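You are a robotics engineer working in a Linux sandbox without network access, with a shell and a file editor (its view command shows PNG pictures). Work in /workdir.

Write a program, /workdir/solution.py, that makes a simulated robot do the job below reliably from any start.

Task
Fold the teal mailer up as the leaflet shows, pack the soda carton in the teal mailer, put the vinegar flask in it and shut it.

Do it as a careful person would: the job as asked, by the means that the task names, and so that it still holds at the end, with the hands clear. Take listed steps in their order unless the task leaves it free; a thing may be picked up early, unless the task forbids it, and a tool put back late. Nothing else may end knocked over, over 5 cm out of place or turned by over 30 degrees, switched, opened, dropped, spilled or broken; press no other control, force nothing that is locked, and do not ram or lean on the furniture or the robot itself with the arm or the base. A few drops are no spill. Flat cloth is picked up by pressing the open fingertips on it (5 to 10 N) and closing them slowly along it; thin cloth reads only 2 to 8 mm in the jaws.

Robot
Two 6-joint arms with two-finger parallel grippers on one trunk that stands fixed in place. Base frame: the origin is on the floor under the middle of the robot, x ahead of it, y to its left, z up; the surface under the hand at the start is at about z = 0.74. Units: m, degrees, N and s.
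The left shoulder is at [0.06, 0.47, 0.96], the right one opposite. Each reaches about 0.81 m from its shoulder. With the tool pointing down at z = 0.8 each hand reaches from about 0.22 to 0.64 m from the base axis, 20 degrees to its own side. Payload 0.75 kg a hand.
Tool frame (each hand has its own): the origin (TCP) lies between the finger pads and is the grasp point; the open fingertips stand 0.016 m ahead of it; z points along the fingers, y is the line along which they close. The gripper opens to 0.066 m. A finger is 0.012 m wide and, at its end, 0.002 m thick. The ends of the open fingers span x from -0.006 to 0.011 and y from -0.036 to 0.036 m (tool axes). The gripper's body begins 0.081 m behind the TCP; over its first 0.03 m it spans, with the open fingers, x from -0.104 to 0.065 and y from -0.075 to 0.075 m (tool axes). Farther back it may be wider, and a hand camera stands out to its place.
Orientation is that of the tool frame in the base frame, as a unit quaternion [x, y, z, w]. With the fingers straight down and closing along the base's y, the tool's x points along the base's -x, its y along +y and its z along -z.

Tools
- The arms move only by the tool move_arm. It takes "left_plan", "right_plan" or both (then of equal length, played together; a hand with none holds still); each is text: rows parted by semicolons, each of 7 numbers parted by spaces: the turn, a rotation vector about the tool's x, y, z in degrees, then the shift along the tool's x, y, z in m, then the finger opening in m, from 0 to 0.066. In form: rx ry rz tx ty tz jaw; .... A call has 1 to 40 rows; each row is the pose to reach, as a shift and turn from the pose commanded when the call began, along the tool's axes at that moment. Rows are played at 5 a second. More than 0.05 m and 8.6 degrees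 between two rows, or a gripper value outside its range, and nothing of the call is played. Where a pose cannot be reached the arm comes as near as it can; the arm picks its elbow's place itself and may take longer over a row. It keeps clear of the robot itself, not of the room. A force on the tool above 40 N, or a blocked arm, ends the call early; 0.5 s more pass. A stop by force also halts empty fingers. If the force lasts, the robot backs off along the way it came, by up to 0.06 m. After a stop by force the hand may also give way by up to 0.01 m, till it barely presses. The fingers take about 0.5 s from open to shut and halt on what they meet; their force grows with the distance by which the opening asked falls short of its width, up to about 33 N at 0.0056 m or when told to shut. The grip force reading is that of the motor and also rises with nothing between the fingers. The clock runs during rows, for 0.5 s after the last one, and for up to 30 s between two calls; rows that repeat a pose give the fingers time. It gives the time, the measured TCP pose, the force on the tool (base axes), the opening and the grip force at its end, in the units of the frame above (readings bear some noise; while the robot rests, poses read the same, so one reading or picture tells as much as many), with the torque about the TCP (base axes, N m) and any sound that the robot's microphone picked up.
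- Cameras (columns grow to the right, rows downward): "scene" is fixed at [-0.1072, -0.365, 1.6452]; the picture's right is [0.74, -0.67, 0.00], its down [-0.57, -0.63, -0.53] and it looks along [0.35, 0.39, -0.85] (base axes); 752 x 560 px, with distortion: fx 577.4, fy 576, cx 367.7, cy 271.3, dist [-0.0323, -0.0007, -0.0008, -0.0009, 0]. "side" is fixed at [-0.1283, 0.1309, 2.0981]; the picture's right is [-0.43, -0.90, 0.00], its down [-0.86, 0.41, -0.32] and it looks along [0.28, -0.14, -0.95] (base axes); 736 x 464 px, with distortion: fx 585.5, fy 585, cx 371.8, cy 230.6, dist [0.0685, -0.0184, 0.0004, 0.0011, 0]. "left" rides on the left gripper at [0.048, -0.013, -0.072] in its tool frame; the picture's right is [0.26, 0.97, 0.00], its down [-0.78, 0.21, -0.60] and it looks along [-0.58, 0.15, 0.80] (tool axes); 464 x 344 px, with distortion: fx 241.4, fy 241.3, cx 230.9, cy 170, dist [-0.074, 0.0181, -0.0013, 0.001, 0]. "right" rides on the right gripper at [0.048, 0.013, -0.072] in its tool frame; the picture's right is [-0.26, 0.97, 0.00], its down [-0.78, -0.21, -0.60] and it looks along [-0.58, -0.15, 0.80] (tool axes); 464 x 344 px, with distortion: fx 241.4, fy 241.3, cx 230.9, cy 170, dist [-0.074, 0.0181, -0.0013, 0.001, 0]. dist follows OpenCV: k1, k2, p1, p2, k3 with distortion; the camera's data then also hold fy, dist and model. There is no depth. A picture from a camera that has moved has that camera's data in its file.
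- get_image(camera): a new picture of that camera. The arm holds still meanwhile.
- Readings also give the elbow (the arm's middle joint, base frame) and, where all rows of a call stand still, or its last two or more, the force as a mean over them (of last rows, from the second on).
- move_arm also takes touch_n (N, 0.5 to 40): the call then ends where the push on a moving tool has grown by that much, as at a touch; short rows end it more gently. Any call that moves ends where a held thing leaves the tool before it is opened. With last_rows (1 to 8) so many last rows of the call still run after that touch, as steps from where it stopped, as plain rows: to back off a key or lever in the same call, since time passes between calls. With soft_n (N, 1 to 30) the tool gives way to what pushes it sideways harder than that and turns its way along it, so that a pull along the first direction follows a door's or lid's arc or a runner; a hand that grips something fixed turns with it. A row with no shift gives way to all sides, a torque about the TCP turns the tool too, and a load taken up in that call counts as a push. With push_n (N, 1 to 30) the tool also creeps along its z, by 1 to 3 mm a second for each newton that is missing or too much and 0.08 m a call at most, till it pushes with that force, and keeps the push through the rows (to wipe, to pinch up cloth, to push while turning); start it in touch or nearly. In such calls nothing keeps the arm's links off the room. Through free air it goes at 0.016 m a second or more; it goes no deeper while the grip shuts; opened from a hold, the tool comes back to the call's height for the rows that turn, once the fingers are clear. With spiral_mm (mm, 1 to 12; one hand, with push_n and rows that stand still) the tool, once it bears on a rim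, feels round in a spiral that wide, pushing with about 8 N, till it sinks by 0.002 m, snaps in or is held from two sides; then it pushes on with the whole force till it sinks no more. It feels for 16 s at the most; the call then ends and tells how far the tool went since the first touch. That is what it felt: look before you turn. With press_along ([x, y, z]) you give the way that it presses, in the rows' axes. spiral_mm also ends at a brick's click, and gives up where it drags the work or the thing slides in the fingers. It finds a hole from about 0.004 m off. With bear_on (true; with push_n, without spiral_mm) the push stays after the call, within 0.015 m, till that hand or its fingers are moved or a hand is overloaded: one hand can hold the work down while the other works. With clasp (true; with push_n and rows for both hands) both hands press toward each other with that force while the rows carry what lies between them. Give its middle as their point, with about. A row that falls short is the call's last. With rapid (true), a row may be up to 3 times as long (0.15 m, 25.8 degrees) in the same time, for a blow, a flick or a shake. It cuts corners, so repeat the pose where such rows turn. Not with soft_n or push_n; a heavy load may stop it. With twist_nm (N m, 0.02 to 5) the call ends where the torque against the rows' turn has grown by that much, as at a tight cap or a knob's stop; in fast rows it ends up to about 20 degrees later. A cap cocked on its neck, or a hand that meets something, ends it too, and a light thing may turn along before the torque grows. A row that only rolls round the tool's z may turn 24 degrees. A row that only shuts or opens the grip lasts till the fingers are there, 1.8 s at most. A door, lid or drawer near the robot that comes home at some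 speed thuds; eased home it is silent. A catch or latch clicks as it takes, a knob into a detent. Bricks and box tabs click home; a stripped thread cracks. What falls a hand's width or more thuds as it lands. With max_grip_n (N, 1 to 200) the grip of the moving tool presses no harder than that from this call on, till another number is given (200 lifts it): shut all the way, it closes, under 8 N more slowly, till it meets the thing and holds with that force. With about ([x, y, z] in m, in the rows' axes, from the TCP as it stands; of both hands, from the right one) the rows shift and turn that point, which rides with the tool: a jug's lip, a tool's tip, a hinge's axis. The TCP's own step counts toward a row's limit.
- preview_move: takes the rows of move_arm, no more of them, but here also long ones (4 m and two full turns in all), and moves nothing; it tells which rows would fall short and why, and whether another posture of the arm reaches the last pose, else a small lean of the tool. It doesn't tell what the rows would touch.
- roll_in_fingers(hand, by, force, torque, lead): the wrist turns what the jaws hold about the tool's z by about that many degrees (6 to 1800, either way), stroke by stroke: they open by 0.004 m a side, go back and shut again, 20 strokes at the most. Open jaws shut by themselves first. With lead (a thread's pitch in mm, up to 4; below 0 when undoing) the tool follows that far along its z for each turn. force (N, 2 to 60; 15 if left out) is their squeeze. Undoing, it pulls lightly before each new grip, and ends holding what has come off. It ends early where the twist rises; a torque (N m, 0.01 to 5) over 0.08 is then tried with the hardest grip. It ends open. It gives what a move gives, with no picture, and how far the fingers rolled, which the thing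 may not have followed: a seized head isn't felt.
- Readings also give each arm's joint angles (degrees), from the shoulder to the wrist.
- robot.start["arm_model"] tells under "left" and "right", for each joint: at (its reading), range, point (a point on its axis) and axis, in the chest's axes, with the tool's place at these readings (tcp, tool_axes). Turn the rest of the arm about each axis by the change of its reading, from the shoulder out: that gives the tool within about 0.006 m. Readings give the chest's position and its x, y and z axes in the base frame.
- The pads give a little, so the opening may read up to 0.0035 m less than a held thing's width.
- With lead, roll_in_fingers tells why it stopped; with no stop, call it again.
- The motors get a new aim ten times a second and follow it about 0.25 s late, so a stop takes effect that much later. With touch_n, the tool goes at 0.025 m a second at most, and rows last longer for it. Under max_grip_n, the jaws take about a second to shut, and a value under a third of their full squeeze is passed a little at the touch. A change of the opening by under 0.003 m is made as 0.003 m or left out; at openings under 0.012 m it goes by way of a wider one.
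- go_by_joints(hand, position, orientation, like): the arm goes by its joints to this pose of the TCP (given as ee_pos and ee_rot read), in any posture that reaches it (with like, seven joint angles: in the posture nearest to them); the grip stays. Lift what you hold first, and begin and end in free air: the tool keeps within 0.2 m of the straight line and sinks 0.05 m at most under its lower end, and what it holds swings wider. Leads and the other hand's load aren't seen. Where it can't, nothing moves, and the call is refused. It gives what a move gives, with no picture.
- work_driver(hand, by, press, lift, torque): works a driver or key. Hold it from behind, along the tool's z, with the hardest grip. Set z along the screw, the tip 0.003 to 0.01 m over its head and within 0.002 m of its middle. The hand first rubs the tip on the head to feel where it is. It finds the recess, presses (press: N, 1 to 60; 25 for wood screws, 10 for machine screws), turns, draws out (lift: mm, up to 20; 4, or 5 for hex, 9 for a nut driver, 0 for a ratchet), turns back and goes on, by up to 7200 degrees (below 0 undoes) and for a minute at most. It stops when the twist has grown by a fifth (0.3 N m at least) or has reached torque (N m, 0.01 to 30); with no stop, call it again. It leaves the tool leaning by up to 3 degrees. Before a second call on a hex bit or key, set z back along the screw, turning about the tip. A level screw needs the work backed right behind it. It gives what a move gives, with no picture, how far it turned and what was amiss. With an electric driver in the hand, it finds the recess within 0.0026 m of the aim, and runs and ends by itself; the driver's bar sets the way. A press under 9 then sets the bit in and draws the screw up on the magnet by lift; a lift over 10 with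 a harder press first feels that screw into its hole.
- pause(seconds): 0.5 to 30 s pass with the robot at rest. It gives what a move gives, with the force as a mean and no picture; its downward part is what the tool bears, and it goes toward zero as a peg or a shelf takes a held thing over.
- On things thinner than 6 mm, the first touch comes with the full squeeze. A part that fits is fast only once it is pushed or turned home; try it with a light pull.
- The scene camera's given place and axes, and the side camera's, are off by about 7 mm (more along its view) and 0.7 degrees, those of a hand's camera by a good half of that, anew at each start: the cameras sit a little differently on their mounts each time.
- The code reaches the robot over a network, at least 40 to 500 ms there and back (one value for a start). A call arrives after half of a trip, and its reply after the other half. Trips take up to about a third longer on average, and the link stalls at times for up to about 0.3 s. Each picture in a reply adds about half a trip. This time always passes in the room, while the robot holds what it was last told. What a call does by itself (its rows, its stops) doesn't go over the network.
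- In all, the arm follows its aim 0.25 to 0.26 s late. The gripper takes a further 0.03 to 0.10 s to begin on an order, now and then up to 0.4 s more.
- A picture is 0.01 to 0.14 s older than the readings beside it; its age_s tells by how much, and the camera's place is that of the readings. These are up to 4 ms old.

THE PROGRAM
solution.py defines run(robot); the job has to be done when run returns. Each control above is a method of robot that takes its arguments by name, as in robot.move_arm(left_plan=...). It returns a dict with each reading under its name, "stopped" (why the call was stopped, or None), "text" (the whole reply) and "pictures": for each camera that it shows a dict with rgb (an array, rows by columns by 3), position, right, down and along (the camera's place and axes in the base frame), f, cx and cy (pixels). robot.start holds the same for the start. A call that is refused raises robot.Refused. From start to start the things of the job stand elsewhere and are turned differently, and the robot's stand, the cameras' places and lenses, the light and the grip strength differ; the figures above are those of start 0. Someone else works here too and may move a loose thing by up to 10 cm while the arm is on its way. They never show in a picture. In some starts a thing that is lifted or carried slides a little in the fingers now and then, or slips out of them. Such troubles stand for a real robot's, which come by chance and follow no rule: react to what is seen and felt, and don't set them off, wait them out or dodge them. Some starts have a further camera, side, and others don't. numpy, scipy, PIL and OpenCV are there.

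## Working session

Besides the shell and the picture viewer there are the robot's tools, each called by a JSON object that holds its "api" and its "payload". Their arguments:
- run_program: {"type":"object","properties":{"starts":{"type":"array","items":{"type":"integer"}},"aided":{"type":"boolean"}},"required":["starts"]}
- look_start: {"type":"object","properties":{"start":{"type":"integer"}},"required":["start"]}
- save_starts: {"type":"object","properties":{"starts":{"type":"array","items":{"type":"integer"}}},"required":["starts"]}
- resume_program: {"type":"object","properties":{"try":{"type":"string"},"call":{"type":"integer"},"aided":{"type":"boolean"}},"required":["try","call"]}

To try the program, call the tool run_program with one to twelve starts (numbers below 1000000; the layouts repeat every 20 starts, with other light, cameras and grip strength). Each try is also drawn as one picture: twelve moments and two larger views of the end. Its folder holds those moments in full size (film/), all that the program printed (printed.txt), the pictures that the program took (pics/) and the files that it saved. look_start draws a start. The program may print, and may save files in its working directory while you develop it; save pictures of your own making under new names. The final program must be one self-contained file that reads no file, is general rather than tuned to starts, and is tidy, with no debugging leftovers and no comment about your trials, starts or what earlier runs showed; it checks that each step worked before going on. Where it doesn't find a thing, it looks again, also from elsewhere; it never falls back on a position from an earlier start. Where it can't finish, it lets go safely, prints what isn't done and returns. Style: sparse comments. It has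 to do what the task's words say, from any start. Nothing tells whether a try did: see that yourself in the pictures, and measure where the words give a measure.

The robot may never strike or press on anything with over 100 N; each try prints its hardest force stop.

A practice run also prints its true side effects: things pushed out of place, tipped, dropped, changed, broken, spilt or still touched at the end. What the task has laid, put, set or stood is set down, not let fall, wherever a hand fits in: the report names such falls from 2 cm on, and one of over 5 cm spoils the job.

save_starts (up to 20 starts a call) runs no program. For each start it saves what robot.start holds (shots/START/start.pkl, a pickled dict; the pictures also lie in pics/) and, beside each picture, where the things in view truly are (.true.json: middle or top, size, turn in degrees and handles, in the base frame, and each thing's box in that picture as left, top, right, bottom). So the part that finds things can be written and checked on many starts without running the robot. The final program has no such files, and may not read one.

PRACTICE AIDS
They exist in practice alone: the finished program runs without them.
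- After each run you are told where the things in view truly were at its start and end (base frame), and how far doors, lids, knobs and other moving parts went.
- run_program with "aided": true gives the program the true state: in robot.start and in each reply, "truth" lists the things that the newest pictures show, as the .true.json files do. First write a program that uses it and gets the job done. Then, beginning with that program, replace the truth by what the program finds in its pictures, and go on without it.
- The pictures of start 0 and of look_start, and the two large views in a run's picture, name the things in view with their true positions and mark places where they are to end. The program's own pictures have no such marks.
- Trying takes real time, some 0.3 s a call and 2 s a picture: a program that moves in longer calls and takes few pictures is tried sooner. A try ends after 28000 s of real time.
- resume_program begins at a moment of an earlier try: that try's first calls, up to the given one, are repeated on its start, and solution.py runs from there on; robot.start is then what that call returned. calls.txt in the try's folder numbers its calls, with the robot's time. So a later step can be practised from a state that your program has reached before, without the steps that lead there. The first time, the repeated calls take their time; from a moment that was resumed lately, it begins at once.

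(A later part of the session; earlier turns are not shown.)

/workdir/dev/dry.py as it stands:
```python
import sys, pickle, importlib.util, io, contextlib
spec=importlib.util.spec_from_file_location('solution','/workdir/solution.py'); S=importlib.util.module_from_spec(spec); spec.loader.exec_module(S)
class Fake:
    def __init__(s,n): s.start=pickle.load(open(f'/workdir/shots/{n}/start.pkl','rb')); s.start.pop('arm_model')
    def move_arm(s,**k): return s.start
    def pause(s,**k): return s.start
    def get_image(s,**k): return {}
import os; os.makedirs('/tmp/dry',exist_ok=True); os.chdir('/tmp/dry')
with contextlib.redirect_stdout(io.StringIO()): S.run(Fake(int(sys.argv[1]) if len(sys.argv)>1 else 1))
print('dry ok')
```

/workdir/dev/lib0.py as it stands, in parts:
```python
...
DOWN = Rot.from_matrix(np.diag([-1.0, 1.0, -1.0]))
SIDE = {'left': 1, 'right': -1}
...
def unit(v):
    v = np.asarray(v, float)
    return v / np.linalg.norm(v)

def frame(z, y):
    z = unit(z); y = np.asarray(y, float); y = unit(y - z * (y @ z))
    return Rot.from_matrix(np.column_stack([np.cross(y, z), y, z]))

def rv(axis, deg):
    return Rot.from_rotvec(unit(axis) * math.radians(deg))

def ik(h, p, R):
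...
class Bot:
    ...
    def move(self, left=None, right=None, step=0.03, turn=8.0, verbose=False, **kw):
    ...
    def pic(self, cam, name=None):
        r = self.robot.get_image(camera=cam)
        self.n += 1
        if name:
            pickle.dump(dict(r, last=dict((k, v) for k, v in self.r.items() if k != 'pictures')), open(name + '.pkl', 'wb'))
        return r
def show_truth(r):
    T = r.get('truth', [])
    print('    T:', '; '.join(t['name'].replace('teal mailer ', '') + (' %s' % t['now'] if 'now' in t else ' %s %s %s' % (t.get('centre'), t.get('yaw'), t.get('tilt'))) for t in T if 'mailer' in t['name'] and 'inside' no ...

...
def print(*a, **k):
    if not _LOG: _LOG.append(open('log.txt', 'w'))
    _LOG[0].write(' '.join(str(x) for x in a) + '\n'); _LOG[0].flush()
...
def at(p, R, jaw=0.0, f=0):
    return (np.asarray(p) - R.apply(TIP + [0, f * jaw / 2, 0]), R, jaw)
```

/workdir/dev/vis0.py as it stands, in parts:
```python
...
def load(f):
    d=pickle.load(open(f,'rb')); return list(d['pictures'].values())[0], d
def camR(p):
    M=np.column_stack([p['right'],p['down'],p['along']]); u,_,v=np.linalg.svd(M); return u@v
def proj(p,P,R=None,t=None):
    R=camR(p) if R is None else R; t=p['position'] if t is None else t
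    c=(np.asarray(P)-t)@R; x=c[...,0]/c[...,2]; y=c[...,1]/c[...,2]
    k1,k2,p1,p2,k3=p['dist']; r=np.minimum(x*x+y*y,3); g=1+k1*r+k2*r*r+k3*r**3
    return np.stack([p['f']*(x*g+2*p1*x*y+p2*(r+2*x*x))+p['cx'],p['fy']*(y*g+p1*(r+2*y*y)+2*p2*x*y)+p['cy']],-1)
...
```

View /tmp/a.png

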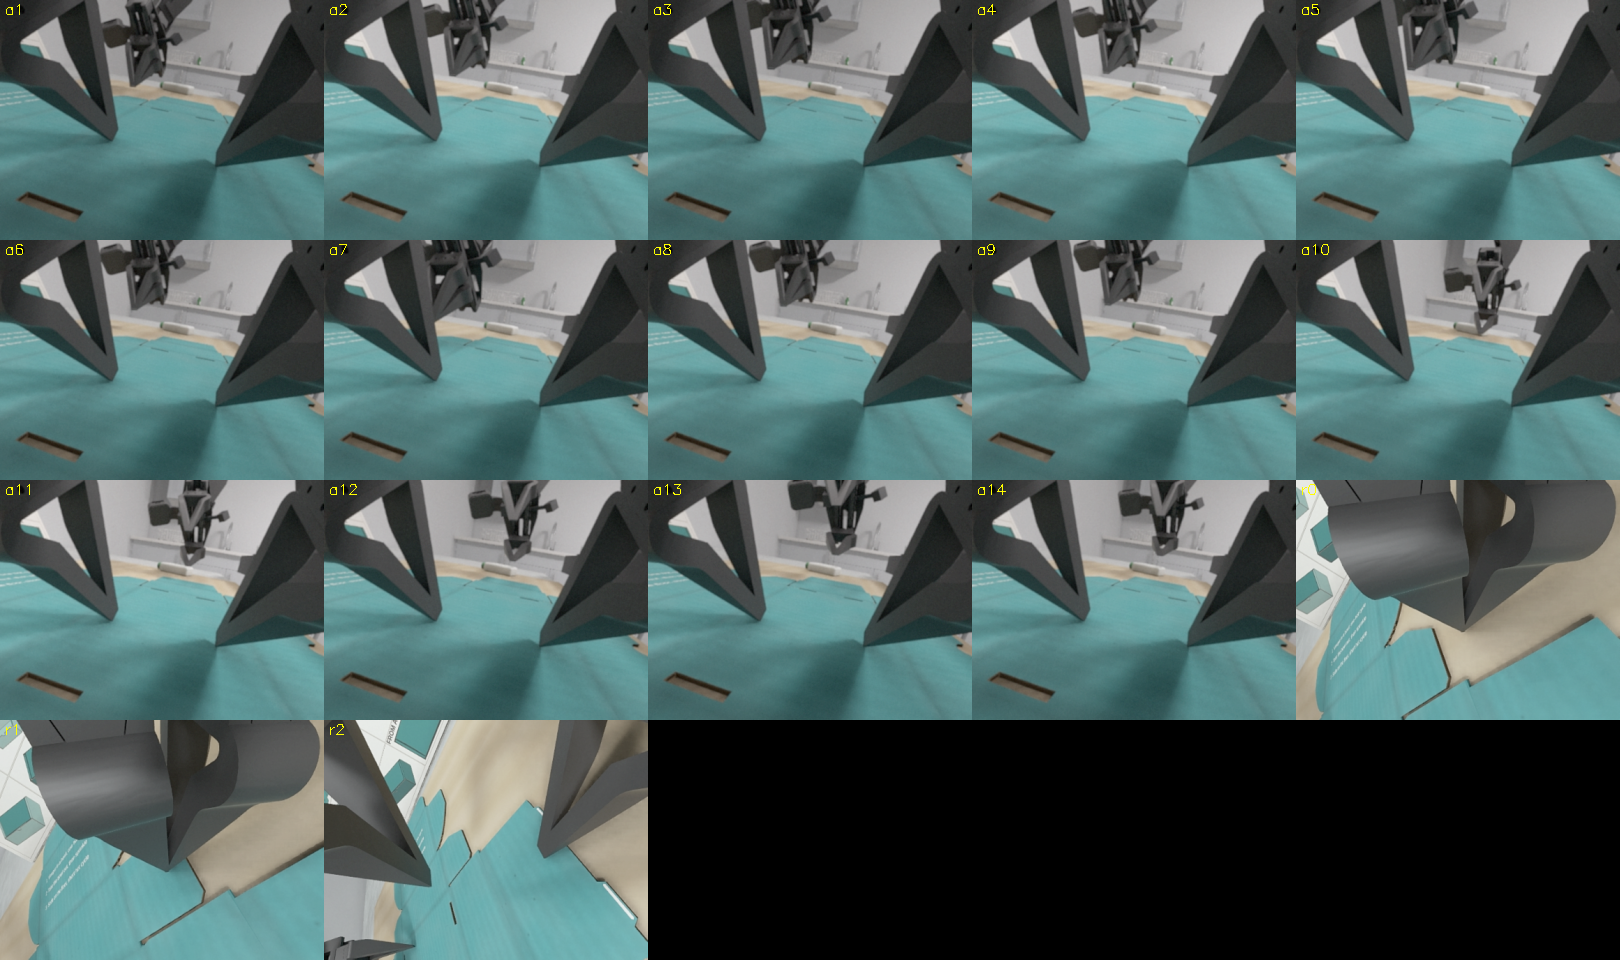

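```bash
cd /workdir; cat > dev/e4.py <<'EOF'
def views(b, c, h, n, seed):
    rng = np.random.default_rng(seed); s = SIDE[h]; k = 0
    while k < n:
        z = unit([rng.uniform(-0.6, 0.5), -s * rng.uniform(-0.1, 1.2), -1])
        R = frame(z, Y) * rv(Z, -s * rng.uniform(-120, 100))
        p = c + [rng.uniform(-0.06, 0.15), s * rng.uniform(0.02, 0.24), rng.uniform(0.06, 0.14)]
        cam = p + R.apply([0.048, 0, -0.072]); d = R.apply([-0.58, 0.15 * s, 0.8])
        if d[2] > -0.6: continue
        hit = cam + d * (c[2] - cam[2]) / d[2] - c
        if not (-0.06 < hit[0] < 0.2 and -0.08 < s * hit[1] < 0.16): continue
        body = p + R.apply([[-0.11, 0, -0.11], [0.065, 0, -0.07], [0, 0.075, -0.08], [0, -0.075, -0.08], [0, 0, -0.2]])
        if body[:, 0].min() < 0.22 or body[:, 2].min() < 0.8: continue
        try: b.move(**{h: [(p, R, 0.066)]}, step=0.045)
        except RuntimeError: continue
        b.r = b.robot.pause(seconds=0.5)
        b.pic(h, 'cal_%s_%02d' % (h, k)); k += 1
def run(robot):
    b = Bot(robot)
    c = np.array([0.342, -0.02, 0.749])
    P = lambda x, y, z: c + np.array([x, y, z]) / 1000
    b.move(left=[([0.35, 0.4, 1.0], DOWN, None)])
    views(b, c, 'right', 24, 1)
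    b.move(right=[([0.35, -0.4, 1.0], DOWN, None)])
    views(b, c, 'left', 24, 2)
    RL = frame([0, -0.7, -1], [1, 0, 0])
    RR = frame([0, 0.84, -1], [0, 1, 0])
    b.move(left=[at(P(0, 130, 150), DOWN), at(P(0, 30, 100), RL)], right=[at(P(80, -170, 100), RR)])
    b.move(left=[at(P(0, 30, 20), RL, 0.066)], right=[at(P(80, -170, 20), RR)])
    b.move(left=[at(P(0, 30, -15), RL, 0.066)], right=[at(P(80, -170, -18), RR)], step=0.005)
    b.pic('right', 'r0')
    b.move(right=[at(P(80, -135, -16), RR)], step=0.004)
    show_truth(b.pic('right', 'r1'))
    k = 1
    for y, z in [(-130, 15), (-100, 35), (-85, 35), (-130, 35), (-65, 30), (-130, 40), (-50, 15), (-130, 45)]:
        b.move(right=[at(P(80, y, z), RR)], step=0.006)
        show_truth(b.pic('left', 'a%d' % k)); k += 1
    b.r = robot.pause(seconds=20)
    show_truth(b.pic('left', 'a%d' % k)); k += 1
EOF
cat dev/lib0.py dev/e4.py > solution.py; python3 dev/dry.py 9
```

```text
dry ok
```

{"api": "run_program", "payload": {"starts": [9], "aided": true}}

```text
start 9: the program ran to its end; ended at 289 s after 170 calls; force stops 0; side effects: ck box is still touched; picture: runs/006_start9/film.png
truly, at the start (base frame, m): teal mailer middle [0.342, -0.02, 0.75], turned -90.0 degrees; soda carton middle [0.42, 0.328, 0.764], turned 124.0 degrees; teal mailer inside top [0.346, -0.02, 0.752], turned -90.0 degrees; vinegar flask middle [0.389, -0.374, 0.761], turned -18.0 degrees; teal mailer left wall top middle [0.342, 0.136, 0.75], turned to -0.0 degrees (shut 90.0, open 0.0); teal mailer left inner wall middle [0.342, 0.168, 0.75], turned to -0.0 degrees (shut 90.0, open 0.0); teal mailer left outer wall middle [0.342, 0.103, 0.75], turned to 0.0 degrees (shut 90.0, open 0.0); teal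 mailer left front ear middle [0.257, 0.095, 0.75], turned to -0.0 degrees (shut 90.0, open 0.0); teal mailer left back ear middle [0.427, 0.095, 0.75], turned to 0.0 degrees (shut 90.0, open 0.0); teal mailer right inner wall middle [0.342, -0.208, 0.75], turned to -0.0 degrees (shut 90.0, open 0.0); teal mailer right wall top middle [0.342, -0.176, 0.75], turned to -0.0 degrees (shut 90.0, open 0.0); teal mailer right back ear middle [0.427, -0.135, 0.75], turned to 0.0 degrees (shut 90.0, open 0.0); teal mailer right outer wall middle [0.342, -0.143, 0.75], turned to 0.0 degrees (shut 90.0, open 0.0); teal mailer front wall middle [0.256, -0.02, 0.75], turned to 0.0 degrees (shut 90.0, open 0.0); teal mailer back wall middle [0.428, -0.02, 0.75], turned to -0.0 degrees (shut 90.0, open 0.0); teal mailer right lid wing middle [0.513, -0.124, 0.75], turned to 0.0 degrees (shut 90.0, open 0.0)
truly, at the end (base frame, m): teal mailer middle [0.349, -0.026, 0.75], turned -87.0 degrees; soda carton middle [0.42, 0.328, 0.764], turned 124.0 degrees; teal mailer inside top [0.353, -0.026, 0.752], turned -87.0 degrees; vinegar flask middle [0.389, -0.374, 0.761], turned -18.0 degrees; teal mailer right back ear middle [0.439, -0.136, 0.751], turned to 0.0 degrees (shut 90.0, open 0.0); cleaning kit board middle [0.42, -0.02, 0.744], turned -90.0 degrees; teal mailer left outer wall middle [0.343, 0.097, 0.751], turned to 0.0 degrees (shut 90.0, open 0.0); teal mailer back wall middle [0.435, -0.022, 0.75], turned to -0.0 degrees (shut 90.0, open 0.0); teal mailer front wall middle [0.264, -0.03, 0.75], turned to 0.0 degrees (shut 90.0, open 0.0); teal mailer right outer wall middle [0.355, -0.149, 0.75], turned to 0.0 degrees (shut 90.0, open 0.0); teal mailer right wall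 top middle [0.357, -0.182, 0.75], turned to 0.0 degrees (shut 90.0, open 0.0); teal mailer right inner wall middle [0.358, -0.214, 0.75], turned to -0.0 degrees (shut 90.0, open 0.0); teal mailer right lid wing middle [0.525, -0.121, 0.75], turned to 0.0 degrees (shut 90.0, open 0.0); teal mailer left back ear middle [0.428, 0.093, 0.75], turned to 0.0 degrees (shut 90.0, open 0.0); teal mailer left front ear middle [0.259, 0.085, 0.751], turned to 0.0 degrees (shut 90.0, open 0.0); teal mailer left wall top middle [0.342, 0.13, 0.751], turned to -0.0 degrees (shut 90.0, open 0.0)
truly, parts that move: teal mailer left wall top turns from 90 (shut) to 0 (open) degrees: -0 at the start, -0 to -0 on the way, -0 at the end; teal mailer left inner wall turns from 90 (shut) to 0 (open) degrees: -0 at the start, -0 to -0 on the way, -0 at the end; teal mailer left outer wall turns from 90 (shut) to 0 (open) degrees: 0 at the start, 0 to 0 on the way, 0 at the end; teal mailer left front ear turns from 90 (shut) to 0 (open) degrees: -0 at the start, -0 to -0 on the way, 0 at the end; teal mailer left back ear turns from 90 (shut) to 0 (open) degrees: 0 at the start, 0 to 0 on the way, 0 at the end; teal mailer right inner wall turns from 90 (shut) to 0 (open) degrees: -0 at the start, -0 to -0 on the way, -0 at the end; teal mailer right wall top turns from 90 (shut) to 0 (open) degrees: -0 at the start, -0 to -0 on the way, 0 at the end; teal mailer right back ear turns from 90 (shut) to 0 (open) degrees: 0 at the start, 0 to 0.2 on the way, 0 at the end
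```

```bash
cd /workdir; grep '!!' $(ls -d runs/* | tail -1)/log.txt; tail -22 $(ls -d runs/* | tail -1)/log.txt | sed 's/rot \[[^]]*\]//; s/dq.*//'; python3 dev/mont.py last 6 0.6 'a*' 'r*'
```

```text
100 t=233.8 right cmd [ 0.4245 -0.2003  0.7813] err [3.7 0.7 4.5]  F [-0.3, -0.8, 3.0] w 0.0 
101 t=236.3 left cmd [0.342  0.0171 0.7485] err [ 2.9 -5.4 17.7]  F [-4.8, 8.6, 16.2] w 0.0657 
101 t=236.3 right cmd [ 0.4245 -0.2003  0.7433] err [ 3.2  2.3 11.4]  F [-8.5, -4.9, 14.2] w 0.0 
103 t=239.6 right cmd [ 0.4245 -0.1653  0.7453] err [ 15.8 -11.5   9.2]  F [-3.8, -9.2, 9.4] w 0.0 
    T: teal mailer [0.348, -0.025, 0.75] -88.0 0
105 t=242.4 right cmd [ 0.4245 -0.1603  0.7763] err [ 1.4 -0.7 -6.9]  F [4.7, 2.2, -6.4] w 0.0 
    T: teal mailer [0.349, -0.025, 0.75] -87.0 0
107 t=245.2 right cmd [ 0.4245 -0.1303  0.7963] err [-1.8 -4.2 -9.3]  F [-0.1, -0.9, -5.9] w 0.0 
    T: teal mailer [0.349, -0.025, 0.75] -87.0 0
109 t=247.3 right cmd [ 0.4245 -0.1153  0.7963] err [ 0.5 -2.5 -1. ]  F [-4.1, -4.0, 0.8] w 0.0 
    T: teal mailer [0.349, -0.025, 0.75] -87.0 0
111 t=250.5 right cmd [ 0.4245 -0.1603  0.7963] err [-0.8  2.  -5.5]  F [6.9, 4.1, -5.5] w 0.0 
    T: teal mailer [0.349, -0.025, 0.75] -87.0 0
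113 t=254.1 right cmd [ 0.4245 -0.0953  0.7913] err [ 1.2 -1.8  2.8]  F [-7.4, -4.8, 2.8] w 0.0 
    T: teal mailer [0.349, -0.025, 0.75] -87.0 0
115 t=257.8 right cmd [ 0.4245 -0.1603  0.8013] err [-0.1  1.  -5.3]  F [6.8, 4.1, -5.7] w 0.0 
    T: teal mailer [0.349, -0.025, 0.75] -87.0 0
117 t=262.1 right cmd [ 0.4245 -0.0803  0.7763] err [ 1.4 -1.7  2.1]  F [-6.4, -5.7, 2.4] w 0.0 
    T: teal mailer [0.349, -0.025, 0.75] -87.0 0
119 t=266.5 right cmd [ 0.4245 -0.1603  0.8063] err [ 0.5  2.2 -4.7]  F [7.0, 3.7, -5.4] w 0.0 
    T: teal mailer [0.349, -0.026, 0.75] -87.0 0
    T: teal mailer [0.349, -0.026, 0.75] -87.0 0
```

View /tmp/a.png

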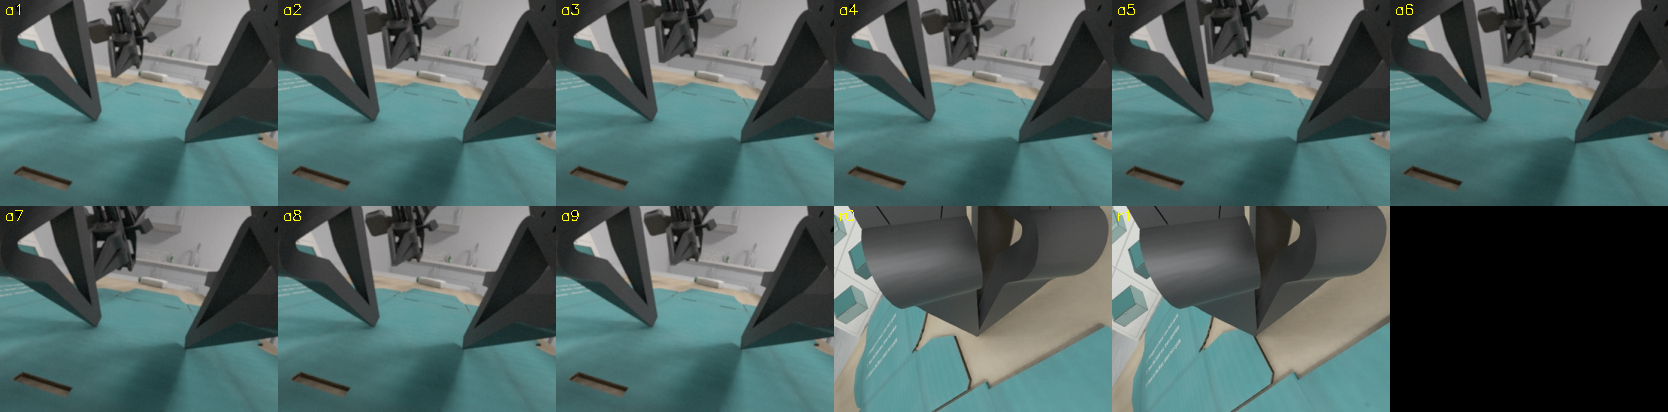

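```bash
cd /workdir/dev; cat > calfit.py <<'EOF'
from vis0 import *
import glob, sys
from scipy.optimize import least_squares
from scipy.ndimage import map_coordinates
np.set_printoptions(precision=2, suppress=True, linewidth=170)
half=np.array([(-115,10.5),(-115,91.5),(-113,92),(-111,118),(-98,143),(-62,143),(-59,139),(-57.5,139),(-57.5,153.5),(-54,153.5),(-50,216),(50,216),(54,153.5),(57.5,153.5),(57.5,139),(59,139),(62,143),(98,143),(111,118),(113,92),(115,91.5),(117,84),(120,96),(128,109),(145,123),(162,133),(200,133),(217,85),(225,84),(226,78.5),(255,78.5),(270,73),(278,58)])/1000.
poly=np.vstack([half,half[::-1]*[1,-1]])
def samples():
    P=[];N=[];I=[]
    for i,(a,b) in enumerate(zip(poly,np.roll(poly,-1,0))):
        L=np.linalg.norm(b-a)
        if L<0.012: continue
        for s in np.arange(0.003,L-0.0025,0.002):
            q=a+(b-a)*s/L
            if 0.05<abs(q[0])<0.062 and 0.09<abs(q[1])<0.147: continue
            if abs(q[1])<0.012 and q[0]<0: continue
            if abs(q[1])>0.21 and 0.017<abs(q[0])<0.042: continue
            P.append([*q,0]); N.append([-(b-a)[1]/L,(b-a)[0]/L,0]); I.append(i if i<len(half) else 2*len(half)-2-i)
    return np.array(P),np.array(N),np.array(I)
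def teal(rgb):
    f=rgb.astype(np.float32)+4
    return (f[...,1]+f[...,2]-2*f[...,0])/f.sum(-1)
def fit(p,o,mask):
    P,N,I=samples(); P=P+o
    T=cv2.GaussianBlur(teal(p['rgb']),(0,0),0.6); T[mask]=np.nan
    R=camR(p); t=p['position'].copy(); R0=R
    for rng in (30,22,16,10,6,4,4):
        uv=proj(p,P,R,t); d=proj(p,P+np.cross(N,[0,0,1])*1e-3,R,t)-uv; n=np.stack([-d[:,1],d[:,0]],1); n/=np.linalg.norm(n,axis=1)[:,None]
        sc=((proj(p,P+N*1e-3,R,t)-uv)*n).sum(1); n*=np.sign(sc)[:,None]
        s=np.arange(-rng,rng+.01,.25); Q=uv[:,None]+s[None,:,None]*n[:,None]
        pr=map_coordinates(T,[Q[...,1],Q[...,0]],order=1,cval=np.nan)
        g=pr[:,:-8]-pr[:,8:]; g=np.nan_to_num(g); k=g.argmax(1); E=Q[np.arange(len(P)),k+4]
        ok=(g.max(1)>0.12)&np.isfinite(pr[:,len(s)//2])&((P-t)@R[:,2]>0.03)
        def res(x):
            R1=Rot.from_rotvec(x[:3]).as_matrix()@R
            return np.r_[((proj(p,P[ok],R1,t+x[3:])-E[ok])*n[ok]).sum(1),(t+x[3:]-p['position'])/0.01*(rng/4)**2]
        r=least_squares(res,np.zeros(6),loss='soft_l1',f_scale=rng/8); R=Rot.from_rotvec(r.x[:3]).as_matrix()@R; t=t+r.x[3:]
    return R,t,ok.sum(),np.median(abs(r.fun)),(I[ok],-r.fun[:-3]/abs(sc[ok])),np.linalg.inv(r.jac.T@r.jac)
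if __name__=='__main__':
    o=np.array([0.342,-0.02,0.752]); out={}; RI=[];RR=[]
    for h in ('right','left'):
        D=[load(f) for f in sorted(glob.glob(f'../runs/006_start9/cal_{h}*'))]
        mx=np.max([p['rgb'].max(-1) for p,_ in D],0); mask=cv2.dilate((mx<95).astype(np.uint8),np.ones((7,7)))>0
        out[h]=[]
        for p,d in D:
            R,t,n,e,ri,C=fit(p,o,mask); L=d['last']; RI.append(ri[0]);RR.append(ri[1])
            dR=R@camR(p).T; tip=np.array(L[h+'_ee_pos'])+Rot.from_quat(L[h+'_ee_rot']).apply([0,0,0.016]); tip2=t+dR@(tip-p['position'])
            print(h,n,'%.2f'%e,'tip',(tip2-tip)*1000,'rot',np.degrees(Rot.from_matrix(dR).as_rotvec()),'q',np.delete(L[h+'_joint angles'],2).round())
            out[h].append(dict(R=R,t=t,C=C,n=n,e=e,L=L,R0=camR(p),t0=p['position']))
    pickle.dump(out,open('cal6.pkl','wb'))
    RI=np.concatenate(RI);RR=np.concatenate(RR)
    print([(tuple((half[i]*1000).astype(int).tolist()),round(float(np.median(RR[RI==i])),1)) for i in np.unique(RI)])
EOF
python3 calfit.py
```

```text
right 382 0.25 tip [4.24 4.11 6.78] rot [ 1.19  3.98 -4.92] q [ 31.  17. 112.  42.  66.  -3.]
right 308 0.46 tip [ 3.48 -0.89  9.63] rot [ 1.98  4.34 -3.58] q [30. 42. 74. 50. 69. 48.]
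right 248 0.27 tip [ 1.27 -0.89  8.78] rot [ 1.48  4.14 -3.43] q [30. 52. 56. 41. 74. 81.]
right 355 0.25 tip [2.95 2.51 7.48] rot [ 1.73  3.67 -4.72] q [ 22.  39.  85.  42.  73. -25.]
right 169 0.25 tip [10.34  1.97  3.63] rot [ 3.88  3.58 -5.63] q [ 40.  17. 129.  98.  15.  -2.]
right 249 0.25 tip [-0.17 -3.57 -3.43] rot [ 2.13  2.63 -6.5 ] q [ 44.  18. 110.  -6.  43.  11.]
right 263 0.50 tip [10.09  1.59  6.53] rot [ 3.36  4.31 -4.77] q [ 33.  21. 120.  79.  35.   5.]
right 264 0.26 tip [-1.17 -0.35  4.65] rot [ 0.89  3.22 -4.83] q [ 42.  37.  78.  23.  79. -21.]
right 227 0.25 tip [ 7.83 -0.84  3.94] rot [ 4.5   3.45 -4.61] q [ 28.  18. 117.  76.  25.   7.]
right 353 0.25 tip [-1.28 -2.06  5.06] rot [ 2.1   3.56 -4.25] q [ 30.  44.  61.  29.  84. -39.]
right 324 0.25 tip [5.06 0.29 5.75] rot [ 3.08  4.66 -4.74] q [ 38.  14. 118.  57.  32. -15.]
right 154 0.25 tip [9.71 3.45 8.7 ] rot [ 2.14  3.95 -4.7 ] q [ 23.  26. 115.  66.  58.  30.]
right 286 0.26 tip [5.12 0.4  9.71] rot [ 2.31  3.78 -3.99] q [21. 39. 86. 56. 71.  5.]
right 230 0.24 tip [-0.35 -3.9   5.36] rot [ 0.15  3.4  -3.58] q [ 40.  54.  42.  24. 102.  72.]
right 380 0.25 tip [-2.09 -0.95  5.53] rot [ 0.88  2.97 -4.54] q [ 36.  42.  65.  22.  93. -43.]
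right 248 0.27 tip [0.35 0.41 6.28] rot [ 1.46  3.79 -4.53] q [32. 52. 60. 30. 75.  7.]
right 339 0.25 tip [-1.94 -6.45 -4.5 ] rot [ 2.98  2.14 -6.52] q [ 36.  31.  92. -16.  45. -52.]
right 261 0.25 tip [-0.42  0.31  5.86] rot [ 1.46  3.28 -4.42] q [ 29.  52.  59.  29.  82. -20.]
right 284 0.25 tip [3.03 1.58 5.82] rot [ 1.91  4.03 -4.85] q [32. 30. 96. 41. 58. 16.]
right 170 0.27 tip [-0.44 -2.64  2.39] rot [ 0.16  3.23 -5.8 ] q [57. 39. 79.  9. 69. 74.]
right 178 0.25 tip [4.86 1.54 5.93] rot [ 1.43  4.82 -4.76] q [ 39.  24. 101.  44.  54.  75.]
right 131 0.25 tip [-1.31 -8.47 -2.71] rot [ 2.81  2.84 -5.01] q [ 47.  38.  72.  -8.  59. 107.]
right 235 0.25 tip [-0.18  0.32  4.26] rot [ 1.36  3.38 -4.99] q [35. 36. 80. 22. 76. 18.]
right 303 0.26 tip [2.19 2.54 5.83] rot [ 1.55  3.66 -5.07] q [ 29.  39.  85.  37.  66. -22.]
left 194 0.29 tip [-0.69  3.55  9.38] rot [-1.86  0.59  0.21] q [ 39.  52.  56.  12.  90. -22.]
left 347 0.23 tip [-2.3   6.54  7.  ] rot [-1.45 -0.18  0.33] q [ 20.  23. 107.  49.  54. -36.]
left 255 0.25 tip [-5.7   3.95 10.57] rot [-1.16 -0.2   1.13] q [ 37.  46.  79.  62.  51. -14.]
left 211 0.26 tip [-1.31  4.84  9.9 ] rot [-1.46 -0.38  0.58] q [23. 42. 83. 55. 66. 32.]
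left 216 0.26 tip [-4.95  2.3   8.96] rot [-1.52  0.17  0.3 ] q [ 47.  21. 118.  38.  12.  39.]
left 244 0.25 tip [-2.81  6.28  8.81] rot [-1.84 -0.35  0.33] q [30. 40. 91. 67. 51. -1.]
left 223 0.24 tip [-2.03  2.1  13.86] rot [-1.82  0.37  0.13] q [54. 45. 59. 22. 84. 64.]
left 335 0.25 tip [-2.03  5.41  9.71] rot [-1.85 -0.1   0.35] q [33. 40. 72. 34. 80. 17.]
left 340 0.25 tip [-0.64  3.04 10.4 ] rot [-1.42  0.97  0.13] q [ 55.  34.  85.  -2.  66. -31.]
left 158 0.26 tip [-3.76 -0.27 12.81] rot [-1.55  0.11  0.14] q [ 45.  56.  46.   9.  65. 121.]
left 230 0.25 tip [-0.38  1.52 11.84] rot [-1.73  0.4   0.29] q [41. 40. 73. 26. 82. 53.]
left 141 0.25 tip [ 1.18 -0.42 11.96] rot [-1.3   0.08  0.48] q [ 40.  29. 101.  41.  52.  94.]
left 179 0.26 tip [-7.22  2.88  6.46] rot [-1.43 -0.39 -0.1 ] q [ 50.  35.  93. -17.  23.  88.]
left 244 0.25 tip [-1.35  2.5  10.72] rot [-1.12 -0.23  0.75] q [ 43.  17. 133. 133.  26.   0.]
left 189 0.25 tip [ 1.7  -0.72 11.55] rot [-1.    1.02 -0.13] q [ 51.  58.  43.  14.  92. -32.]
left 348 0.25 tip [ 0.27  4.43 10.41] rot [-1.65  0.16  0.45] q [35. 32. 99. 49. 63.  3.]
left 316 0.26 tip [-2.7   5.47  9.94] rot [-1.66  0.82 -0.14] q [59. 33. 87. -1. 53. -3.]
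left 299 0.25 tip [0.92 3.96 8.82] rot [-1.77  0.57  0.26] q [ 36.  31.  98.  30.  68. -25.]
left 297 0.25 tip [0.31 5.54 8.87] rot [-1.74  0.33  0.19] q [ 39.  40.  72.  40.  75. -29.]
left 395 0.25 tip [0.31 4.2  8.19] rot [-1.42  0.58  0.03] q [ 43.  13. 114.  16.  50. -50.]
left 309 0.25 tip [-3.61  5.32  8.43] rot [-1.74 -0.15  0.35] q [ 40.  20. 110.  52.  39.   2.]
left 239 0.47 tip [-4.49  3.73 13.89] rot [-1.25  0.4   0.36] q [ 44.  25. 119. 110.  24.  -6.]
left 322 0.25 tip [-2.67  3.06 12.27] rot [-1.72  0.21  0.18] q [50. 30. 88. 28. 59. 55.]
left 340 0.27 tip [-1.97  0.82 12.48] rot [-0.9  -0.09  0.48] q [ 50.  21. 112.  80.  21.  56.]
[((-115, 10), 0.0), ((-113, 92), 0.0), ((-111, 118), -0.0), ((-98, 143), -0.0), ((-57, 139), -0.0), ((-54, 153), -0.0), ((-50, 216), 0.2), ((50, 216), -0.0), ((57, 153), -0.0), ((62, 143), 0.1), ((98, 143), -0.4), ((111, 118), -0.3), ((117, 84), -0.3), ((120, 96), -0.8), ((128, 109), -1.0), ((145, 123), -0.9), ((162, 133), -0.0), ((200, 133), 0.2), ((226, 78), -0.3), ((255, 78), 0.4), ((270, 73), 0.6), ((278, 58), -0.0)]
```

```bash
cd /workdir/dev; cat > calmodel.py <<'EOF'
from vis0 import *
from scipy.optimize import least_squares
np.set_printoptions(precision=2, suppress=True, linewidth=170)
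def fk(s,q):
    R=np.eye(3); p=np.array([0.06,0.47*s,0.96]); out=[]
    offs=[(0,0,0),(0,0,0),(0.0596,0,0.3),(0,0,0.2),(0,0,0.1),(0,0,0.1047)]
    ax=[(0,0,-s),(0,1,0),(0,1,0),(0,0,-s),(0,1,0),(0,0,-s)]
    for o,a,qq in zip(offs,ax,q):
        p=p+R@o; out.append((p,R@a)); R=R@Rot.from_rotvec(np.array(a)*qq).as_matrix()
    return p+R@[0,0,0.0951],R,out
def grav(s,q):
    p,R,J=fk(s,q)
    M=[(1,0.79,J[1][0]*0.33+J[2][0]*0.67),(2,0.32,(J[2][0]+J[3][0])/2),(3,0.41,(J[3][0]+J[4][0])/2),(4,0.115,J[4][0]*.55+J[5][0]*.45),(5,0.25,p+R@[0,0,-0.09]),(5,0.42,p+R@[-0.034,0,-0.105]),(5,0.17,p+R@[0,0,-0.06])]
    return np.array([sum(np.cross(c-J[j][0],[0,0,-9.81*m])@J[j][1] for k,m,c in M if k>=j) for j in range(6)])
D=pickle.load(open('cal6.pkl','rb'))
for h,s in (('right',-1),('left',1)):
    V=D[h]
    for v in V:
        v['q']=np.radians(np.delete(v['L'][h+'_joint angles'],2)); v['g']=grav(s,v['q']); v['p0'],v['Rk'],_=fk(s,v['q'])
        v['pe']=np.array(v['L'][h+'_ee_pos']); v['Re']=Rot.from_quat(v['L'][h+'_ee_rot']).as_matrix()
    print('fk err',np.std([v['p0']-v['pe'] for v in V],0)*1000,np.mean([v['p0']-v['pe'] for v in V],0)*1000, 'g range',np.min([v['g'] for v in V],0),np.max([v['g'] for v in V],0))
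    def res(x,mode):
        o=[]
        for v in V:
            dq=x[:6]+(x[12:18]*v['g'] if mode>0 else 0)+(x[18:24]*np.tanh(v['g']/0.05) if mode>1 else 0)
            p,R,_=fk(s,v['q']+np.radians(dq)); dR=R@v['Rk'].T; p=v['pe']+p-v['p0']; R=dR@v['Re']
            Rc=Rot.from_rotvec(R@np.radians(x[6:9])).as_matrix()@dR@v['R0']; tc=p+dR@(v['t0']-v['pe'])+R@x[9:12]/1000
            a=np.array([0,0,0.15])
            o.append(np.r_[(tc+Rc@a-v['t']-v['R']@a)*1000,np.degrees(Rot.from_matrix(Rc@v['R'].T).as_rotvec())*3])
        return np.r_[np.ravel(o),x[:6]/3,x[6:9]/0.4,x[9:12]/4,x[12:18]/2,x[18:]/1]
    for mode in (0,1,2):
        r=least_squares(res,np.zeros(24),args=(mode,),loss='soft_l1'); e=r.fun[:len(V)*6].reshape(-1,6)
        print(h,mode,'rms',e.std(0),'\n  off',r.x[:6],'cam',r.x[6:12],'flex',r.x[12:18],'lash',r.x[18:])
EOF
python3 calmodel.py
```

```text
fk err [0.26 0.22 0.23] [-0.06  0.07 -0.06] g range [ 0.    6.01  2.67 -0.57 -0.42 -0.04] [0.   9.9  4.03 0.23 0.28 0.09]
right 0 rms [0.82 0.75 0.56 0.91 0.82 0.56] 
  off [-1.42 -0.06 -0.34  3.26  1.74  3.  ] cam [-0.08 -0.11  0.04 -0.42 -0.52  3.36] flex [0. 0. 0. 0. 0. 0.] lash [0. 0. 0. 0. 0. 0.]
right 1 rms [0.83 0.65 0.62 0.83 0.82 0.57] 
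  off [-1.42  0.15 -0.77  3.31  1.64  2.97] cam [-0.1  -0.11  0.04 -0.39 -0.46  3.18] flex [-0.   -0.02  0.13  0.14 -0.6   0.02] lash [0. 0. 0. 0. 0. 0.]
right 2 rms [0.84 0.66 0.62 0.8  0.84 0.57] 
  off [-1.42  0.12 -0.67  3.32  1.63  2.98] cam [-0.1  -0.11  0.04 -0.35 -0.45  3.21] flex [-0.   -0.02  0.12  0.   -0.46  0.39] lash [-0.    0.01 -0.07  0.07 -0.04 -0.04]
fk err [0.22 0.21 0.33] [-0.08 -0.04 -0.11] g range [ 0.    5.81  2.66 -0.57 -0.56 -0.02] [ 0.   10.32  4.2   0.19  0.43  0.1 ]
left 0 rms [1.17 1.09 1.25 0.76 0.92 0.71] 
  off [-0.17 -0.67  0.28  0.92  0.14 -0.53] cam [ 0.56  0.01 -0.02  3.73  2.85 -6.11] flex [0. 0. 0. 0. 0. 0.] lash [0. 0. 0. 0. 0. 0.]
left 1 rms [1.2  1.12 1.19 0.6  0.92 0.81] 
  off [-0.2  -0.85  0.41  1.16  0.09 -0.64] cam [ 0.54 -0.01 -0.02  3.6   2.83 -5.75] flex [ 0.    0.01 -0.01  0.6  -0.42  0.69] lash [0. 0. 0. 0. 0. 0.]
left 2 rms [1.22 1.11 1.18 0.62 0.92 0.8 ] 
  off [-0.2  -0.81  0.44  1.16  0.1  -0.68] cam [ 0.54 -0.   -0.01  3.56  2.84 -5.7 ] flex [-0.    0.02 -0.03  0.6  -0.59  0.17] lash [-0.   -0.09  0.05  0.    0.05  0.11]
```

```bash
cd /workdir
cat > dev/e5.py <<'EOF'
def fk(h, q):
    s = SIDE[h]; R = Rot.identity(); p = np.array([0.06, 0.47 * s, 0.96])
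    for o, a, qq in zip([(0,0,0),(0,0,0),(0.0596,0,0.3),(0,0,0.2),(0,0,0.1),(0,0,0.1047)], [-s*Z, Y, Y, -s*Z, Y, -s*Z], q):
        p = p + R.apply(o); R = R * rv(a, qq)
    return p + R.apply([0, 0, 0.0951]), R
def run(robot):
    b = Bot(robot); D = []
    q0 = {}
    for h in SIDE:
        s = SIDE[h]
        p, R = np.array([0.34, 0.14 * s, 0.86]), frame([0, -0.5 * s, -1], Y)
        b.r = robot.go_by_joints(hand=h, position=p.tolist(), orientation=R.as_quat().tolist())
        print(b.r['text'])
        b.cmd[h] = [p, R, 0.066]; q0[h] = ik(h, p, R)
    def go(dq, n=1):
        prev = {h: ik(h, *b.cmd[h][:2]) for h in SIDE}
        b.move(**{h: [(*fk(h, prev[h] + (q0[h] + dq - prev[h]) * (k + 1) / n), None) for k in range(n)] for h in SIDE}, step=0.05)
        D.append((dq, {h: np.delete(b.r[h + '_joint angles'], 2) - q0[h] for h in SIDE}, b.r['time']))
    u = np.array([1, 1, -1, 1, 1, 1.0])
    for a, n in [(3, 5), (3, 3), (3, 10), (2.5, 1), (2, 1), (1.5, 1), (1, 1), (0.5, 1), (0, 1), (-3, 5), (-3, 3), (-3, 10), (-2.5, 1), (-2, 1), (-1.5, 1), (-1, 1), (-0.5, 1), (0, 1), (0.2, 1), (0.4, 1), (6, 2), (6, 3), (-6, 4), (-6, 3), (0, 20), (0, 3)]:
        go(u * a, n)
    for dq, q, t in D: print('D %.1f' % t, dq[0], np.round((q['left'] - dq) * u, 1), np.round((q['right'] - dq) * u, 1))
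EOF
cat dev/lib0.py dev/e5.py > solution.py
```

```text
(no output)
```

{"api": "run_program", "payload": {"starts": [9], "aided": true}}

```text
start 9: the program ran to its end; ended at 45 s after 28 calls; force stops 0; side effects: none; picture: runs/007_start9/film.png
truly, at the start (base frame, m): teal mailer middle [0.342, -0.02, 0.75], turned -90.0 degrees; soda carton middle [0.42, 0.328, 0.764], turned 124.0 degrees; teal mailer inside top [0.346, -0.02, 0.752], turned -90.0 degrees; vinegar flask middle [0.389, -0.374, 0.761], turned -18.0 degrees; teal mailer left wall top middle [0.342, 0.136, 0.75], turned to -0.0 degrees (shut 90.0, open 0.0); teal mailer left inner wall middle [0.342, 0.168, 0.75], turned to -0.0 degrees (shut 90.0, open 0.0); teal mailer left outer wall middle [0.342, 0.103, 0.75], turned to 0.0 degrees (shut 90.0, open 0.0); teal mailer left front ear middle [0.257, 0.095, 0.75], turned to -0.0 degrees (shut 90.0, open 0.0); teal mailer left back ear middle [0.427, 0.095, 0.75], turned to 0.0 degrees (shut 90.0, open 0.0); teal mailer right inner wall middle [0.342, -0.208, 0.75], turned to -0.0 degrees (shut 90.0, open 0.0); teal mailer right wall top middle [0.342, -0.176, 0.75], turned to -0.0 degrees (shut 90.0, open 0.0); teal mailer right back ear middle [0.427, -0.135, 0.75], turned to 0.0 degrees (shut 90.0, open 0.0); teal mailer right outer wall middle [0.342, -0.143, 0.75], turned to 0.0 degrees (shut 90.0, open 0.0); teal mailer front wall middle [0.256, -0.02, 0.75], turned to 0.0 degrees (shut 90.0, open 0.0); teal mailer back wall middle [0.428, -0.02, 0.75], turned to -0.0 degrees (shut 90.0, open 0.0); teal mailer right lid wing middle [0.513, -0.124, 0.75], turned to 0.0 degrees (shut 90.0, open 0.0)
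truly, at the end (base frame, m): teal mailer middle [0.342, -0.02, 0.75], turned -90.0 degrees; soda carton middle [0.42, 0.328, 0.764], turned 124.0 degrees; teal mailer inside top [0.346, -0.02, 0.752], turned -90.0 degrees; vinegar flask middle [0.389, -0.374, 0.761], turned -18.0 degrees; teal mailer left wall top middle [0.342, 0.136, 0.75], turned to -0.0 degrees (shut 90.0, open 0.0); teal mailer right outer wall middle [0.342, -0.143, 0.75], turned to 0.0 degrees (shut 90.0, open 0.0); teal mailer left inner wall middle [0.342, 0.168, 0.75], turned to -0.0 degrees (shut 90.0, open 0.0); teal mailer right wall top middle [0.342, -0.176, 0.75], turned to -0.0 degrees (shut 90.0, open 0.0); teal mailer left outer wall middle [0.342, 0.103, 0.75], turned to 0.0 degrees (shut 90.0, open 0.0); teal mailer right inner wall middle [0.342, -0.208, 0.75], turned to -0.0 degrees (shut 90.0, open 0.0); teal mailer right front ear middle [0.257, -0.135, 0.75], turned to -0.0 degrees (shut 90.0, open 0.0); teal mailer right back ear middle [0.427, -0.135, 0.75], turned to 0.0 degrees (shut 90.0, open 0.0); teal mailer left front ear middle [0.257, 0.095, 0.75], turned to -0.0 degrees (shut 90.0, open 0.0); teal mailer left back ear middle [0.427, 0.095, 0.75], turned to 0.0 degrees (shut 90.0, open 0.0); teal mailer front wall middle [0.256, -0.02, 0.75], turned to 0.0 degrees (shut 90.0, open 0.0); cleaning kit board middle [0.42, -0.02, 0.744], turned -90.0 degrees
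truly, parts that move: teal mailer left wall top turns from 90 (shut) to 0 (open) degrees: -0 at the start, -0 to -0 on the way, -0 at the end; teal mailer left inner wall turns from 90 (shut) to 0 (open) degrees: -0 at the start, -0 to -0 on the way, -0 at the end; teal mailer left outer wall turns from 90 (shut) to 0 (open) degrees: 0 at the start, 0 to 0 on the way, 0 at the end; teal mailer left front ear turns from 90 (shut) to 0 (open) degrees: -0 at the start, -0 to -0 on the way, -0 at the end; teal mailer left back ear turns from 90 (shut) to 0 (open) degrees: 0 at the start, 0 to 0 on the way, 0 at the end; teal mailer right inner wall turns from 90 (shut) to 0 (open) degrees: -0 at the start, -0 to -0 on the way, -0 at the end; teal mailer right wall top turns from 90 (shut) to 0 (open) degrees: -0 at the start, -0 to -0 on the way, -0 at the end; teal mailer right back ear turns from 90 (shut) to 0 (open) degrees: 0 at the start, 0 to 0 on the way, 0 at the end
```

```bash
cd /workdir; f=$(ls -d runs/* | tail -1)/log.txt; grep -v '^D\|^[0-9]' $f | grep -v 'elbow\|moment\|gripper\|chest' | tail -14; grep '^D' $f
```

```text
left_joint angles: [41.1, 16.3, 0.0, 114.3, 33.9, 36.9, 15.7]
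right_ee_pos: [0.4155, -0.2535, 1.0239]
right_ee_rot: [-0.002, 1.0, -0.007, -0.009]
right_wrist_force: [-0.3, -0.4, 0.1]
right_joint angles: [31.4, 12.1, 0.0, 81.2, -0.1, 88.0, 31.1]
time: 4.0
left_ee_pos: [0.3368, 0.1398, 0.8566]
left_ee_rot: [0.001, 0.974, -0.226, -0.003]
left_wrist_force: [0.8, -1.0, 4.3]
left_joint angles: [41.1, 16.3, 0.0, 114.4, 34.1, 36.8, 15.6]
right_ee_pos: [0.3398, -0.1423, 0.857]
right_ee_rot: [0.001, 0.974, 0.225, -0.002]
right_wrist_force: [1.8, 0.4, 2.9]
right_joint angles: [40.5, 16.3, 0.0, 114.2, 34.0, 37.1, 15.3]
D 5.8 3.0 [-0.4  0.4 -0.7 -0.4 -0.  -0.3] [-0.2  0.2 -0.8 -0.6  0.2 -0. ]
D 7.3 3.0 [-0.4  0.4 -0.6 -0.3  0.2 -0.3] [-0.2  0.4 -0.6 -0.4  0.3 -0. ]
D 10.2 3.0 [-0.3  0.5 -0.5 -0.3  0.2 -0.3] [-0.1  0.4 -0.5 -0.4  0.3 -0. ]
D 11.2 2.5 [ 0.2  1.  -0.  -0.4  0.5  0.2] [ 0.3  0.9 -0.   0.   0.5  0.4]
D 12.4 2.0 [ 0.6  1.5  0.1 -0.3 -0.   0.6] [ 0.3  1.4  0.2 -0.3  0.6  0.5]
D 13.6 1.5 [ 0.4  1.7  0.2 -0.3  0.3  0.4] [ 0.3  1.4 -0.1 -0.4  0.2  0.5]
D 14.7 1.0 [ 0.3  1.5 -0.1  0.   0.3 -0. ] [ 0.3  1.5  0.1 -0.4  0.5  0.4]
D 15.8 0.5 [ 0.3  1.5 -0.1  0.2  0.1  0.2] [ 0.3  1.3 -0.3  0.1 -0.2  0.3]
D 17.0 0.0 [ 0.3  1.6 -0.   0.2  0.1 -0.1] [ 0.2  1.5 -0.1  0.1  0.1  0.3]
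D 18.9 -3.0 [0.4 1.5 0.1 0.  0.2 0.4] [ 0.2  1.5 -0.   0.   0.3  0.3]
D 20.4 -3.0 [ 0.4  1.4 -0.   0.   0.2  0.3] [ 0.2  1.4 -0.   0.   0.3  0.3]
D 23.4 -3.0 [ 0.4  1.4 -0.   0.   0.2  0.3] [ 0.2  1.4 -0.1  0.   0.3  0.3]
D 24.4 -2.5 [-0.1  0.9 -0.5 -0.5  0.5 -0.2] [-0.3  0.9 -0.6 -0.4 -0.  -0.2]
D 25.6 -2.0 [-0.5  0.4 -0.7 -0.3  0.4 -0.3] [-0.1  0.4 -0.8 -0.8  0.1 -0. ]
D 26.7 -1.5 [-0.3  0.3 -1.   0.2 -0.1 -0.5] [-0.2  0.2 -0.8 -0.5 -0.1 -0.1]
D 27.9 -1.0 [-0.2  0.4 -0.7 -0.3  0.1 -0. ] [-0.3  0.5 -0.6 -0.2  0.1 -0.3]
D 28.9 -0.5 [-0.2  0.4 -0.8 -0.2 -0.1 -0.2] [-0.1  0.4 -1.  -0.3 -0.4 -0.4]
D 30.0 0.0 [-0.3  0.5 -0.8 -0.2 -0.  -0.3] [-0.2  0.3 -0.9 -0.2 -0.2 -0.5]
D 31.3 0.2 [-0.3  0.5 -0.7 -0.1 -0.1 -0.5] [-0.4  0.4 -0.8  0.1 -0.  -0.5]
D 32.6 0.4 [-0.3  0.4 -0.9 -0.1 -0.2 -0.7] [-0.3  0.4 -0.7  0.1  0.1 -0.4]
D 34.1 6.0 [ 0.   0.3 -1.  -0.4 -0.1  0.2] [-0.3  0.2 -0.7 -0.8  0.2 -0.3]
D 35.5 6.0 [ 0.   0.4 -1.  -0.1 -0.1 -0. ] [-0.3  0.3 -0.6 -0.5  0.2 -0.3]
D 37.3 -6.0 [ 0.2  1.3 -0.   0.3  0.6  0.1] [ 0.1  1.1 -0.1 -0.1  0.4  0.3]
D 38.8 -6.0 [ 0.2  1.2 -0.1  0.3  0.5 -0. ] [ 0.   1.  -0.2 -0.3  0.4  0.2]
D 43.7 0.0 [-0.3  0.6 -0.5 -0.7  0.1 -0.2] [-0.3  0.3 -0.7 -0.5  0.1  0.1]
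D 45.2 0.0 [-0.3  0.6 -0.5 -0.7  0.1 -0.2] [-0.2  0.4 -0.6 -0.5  0.1  0.1]
```

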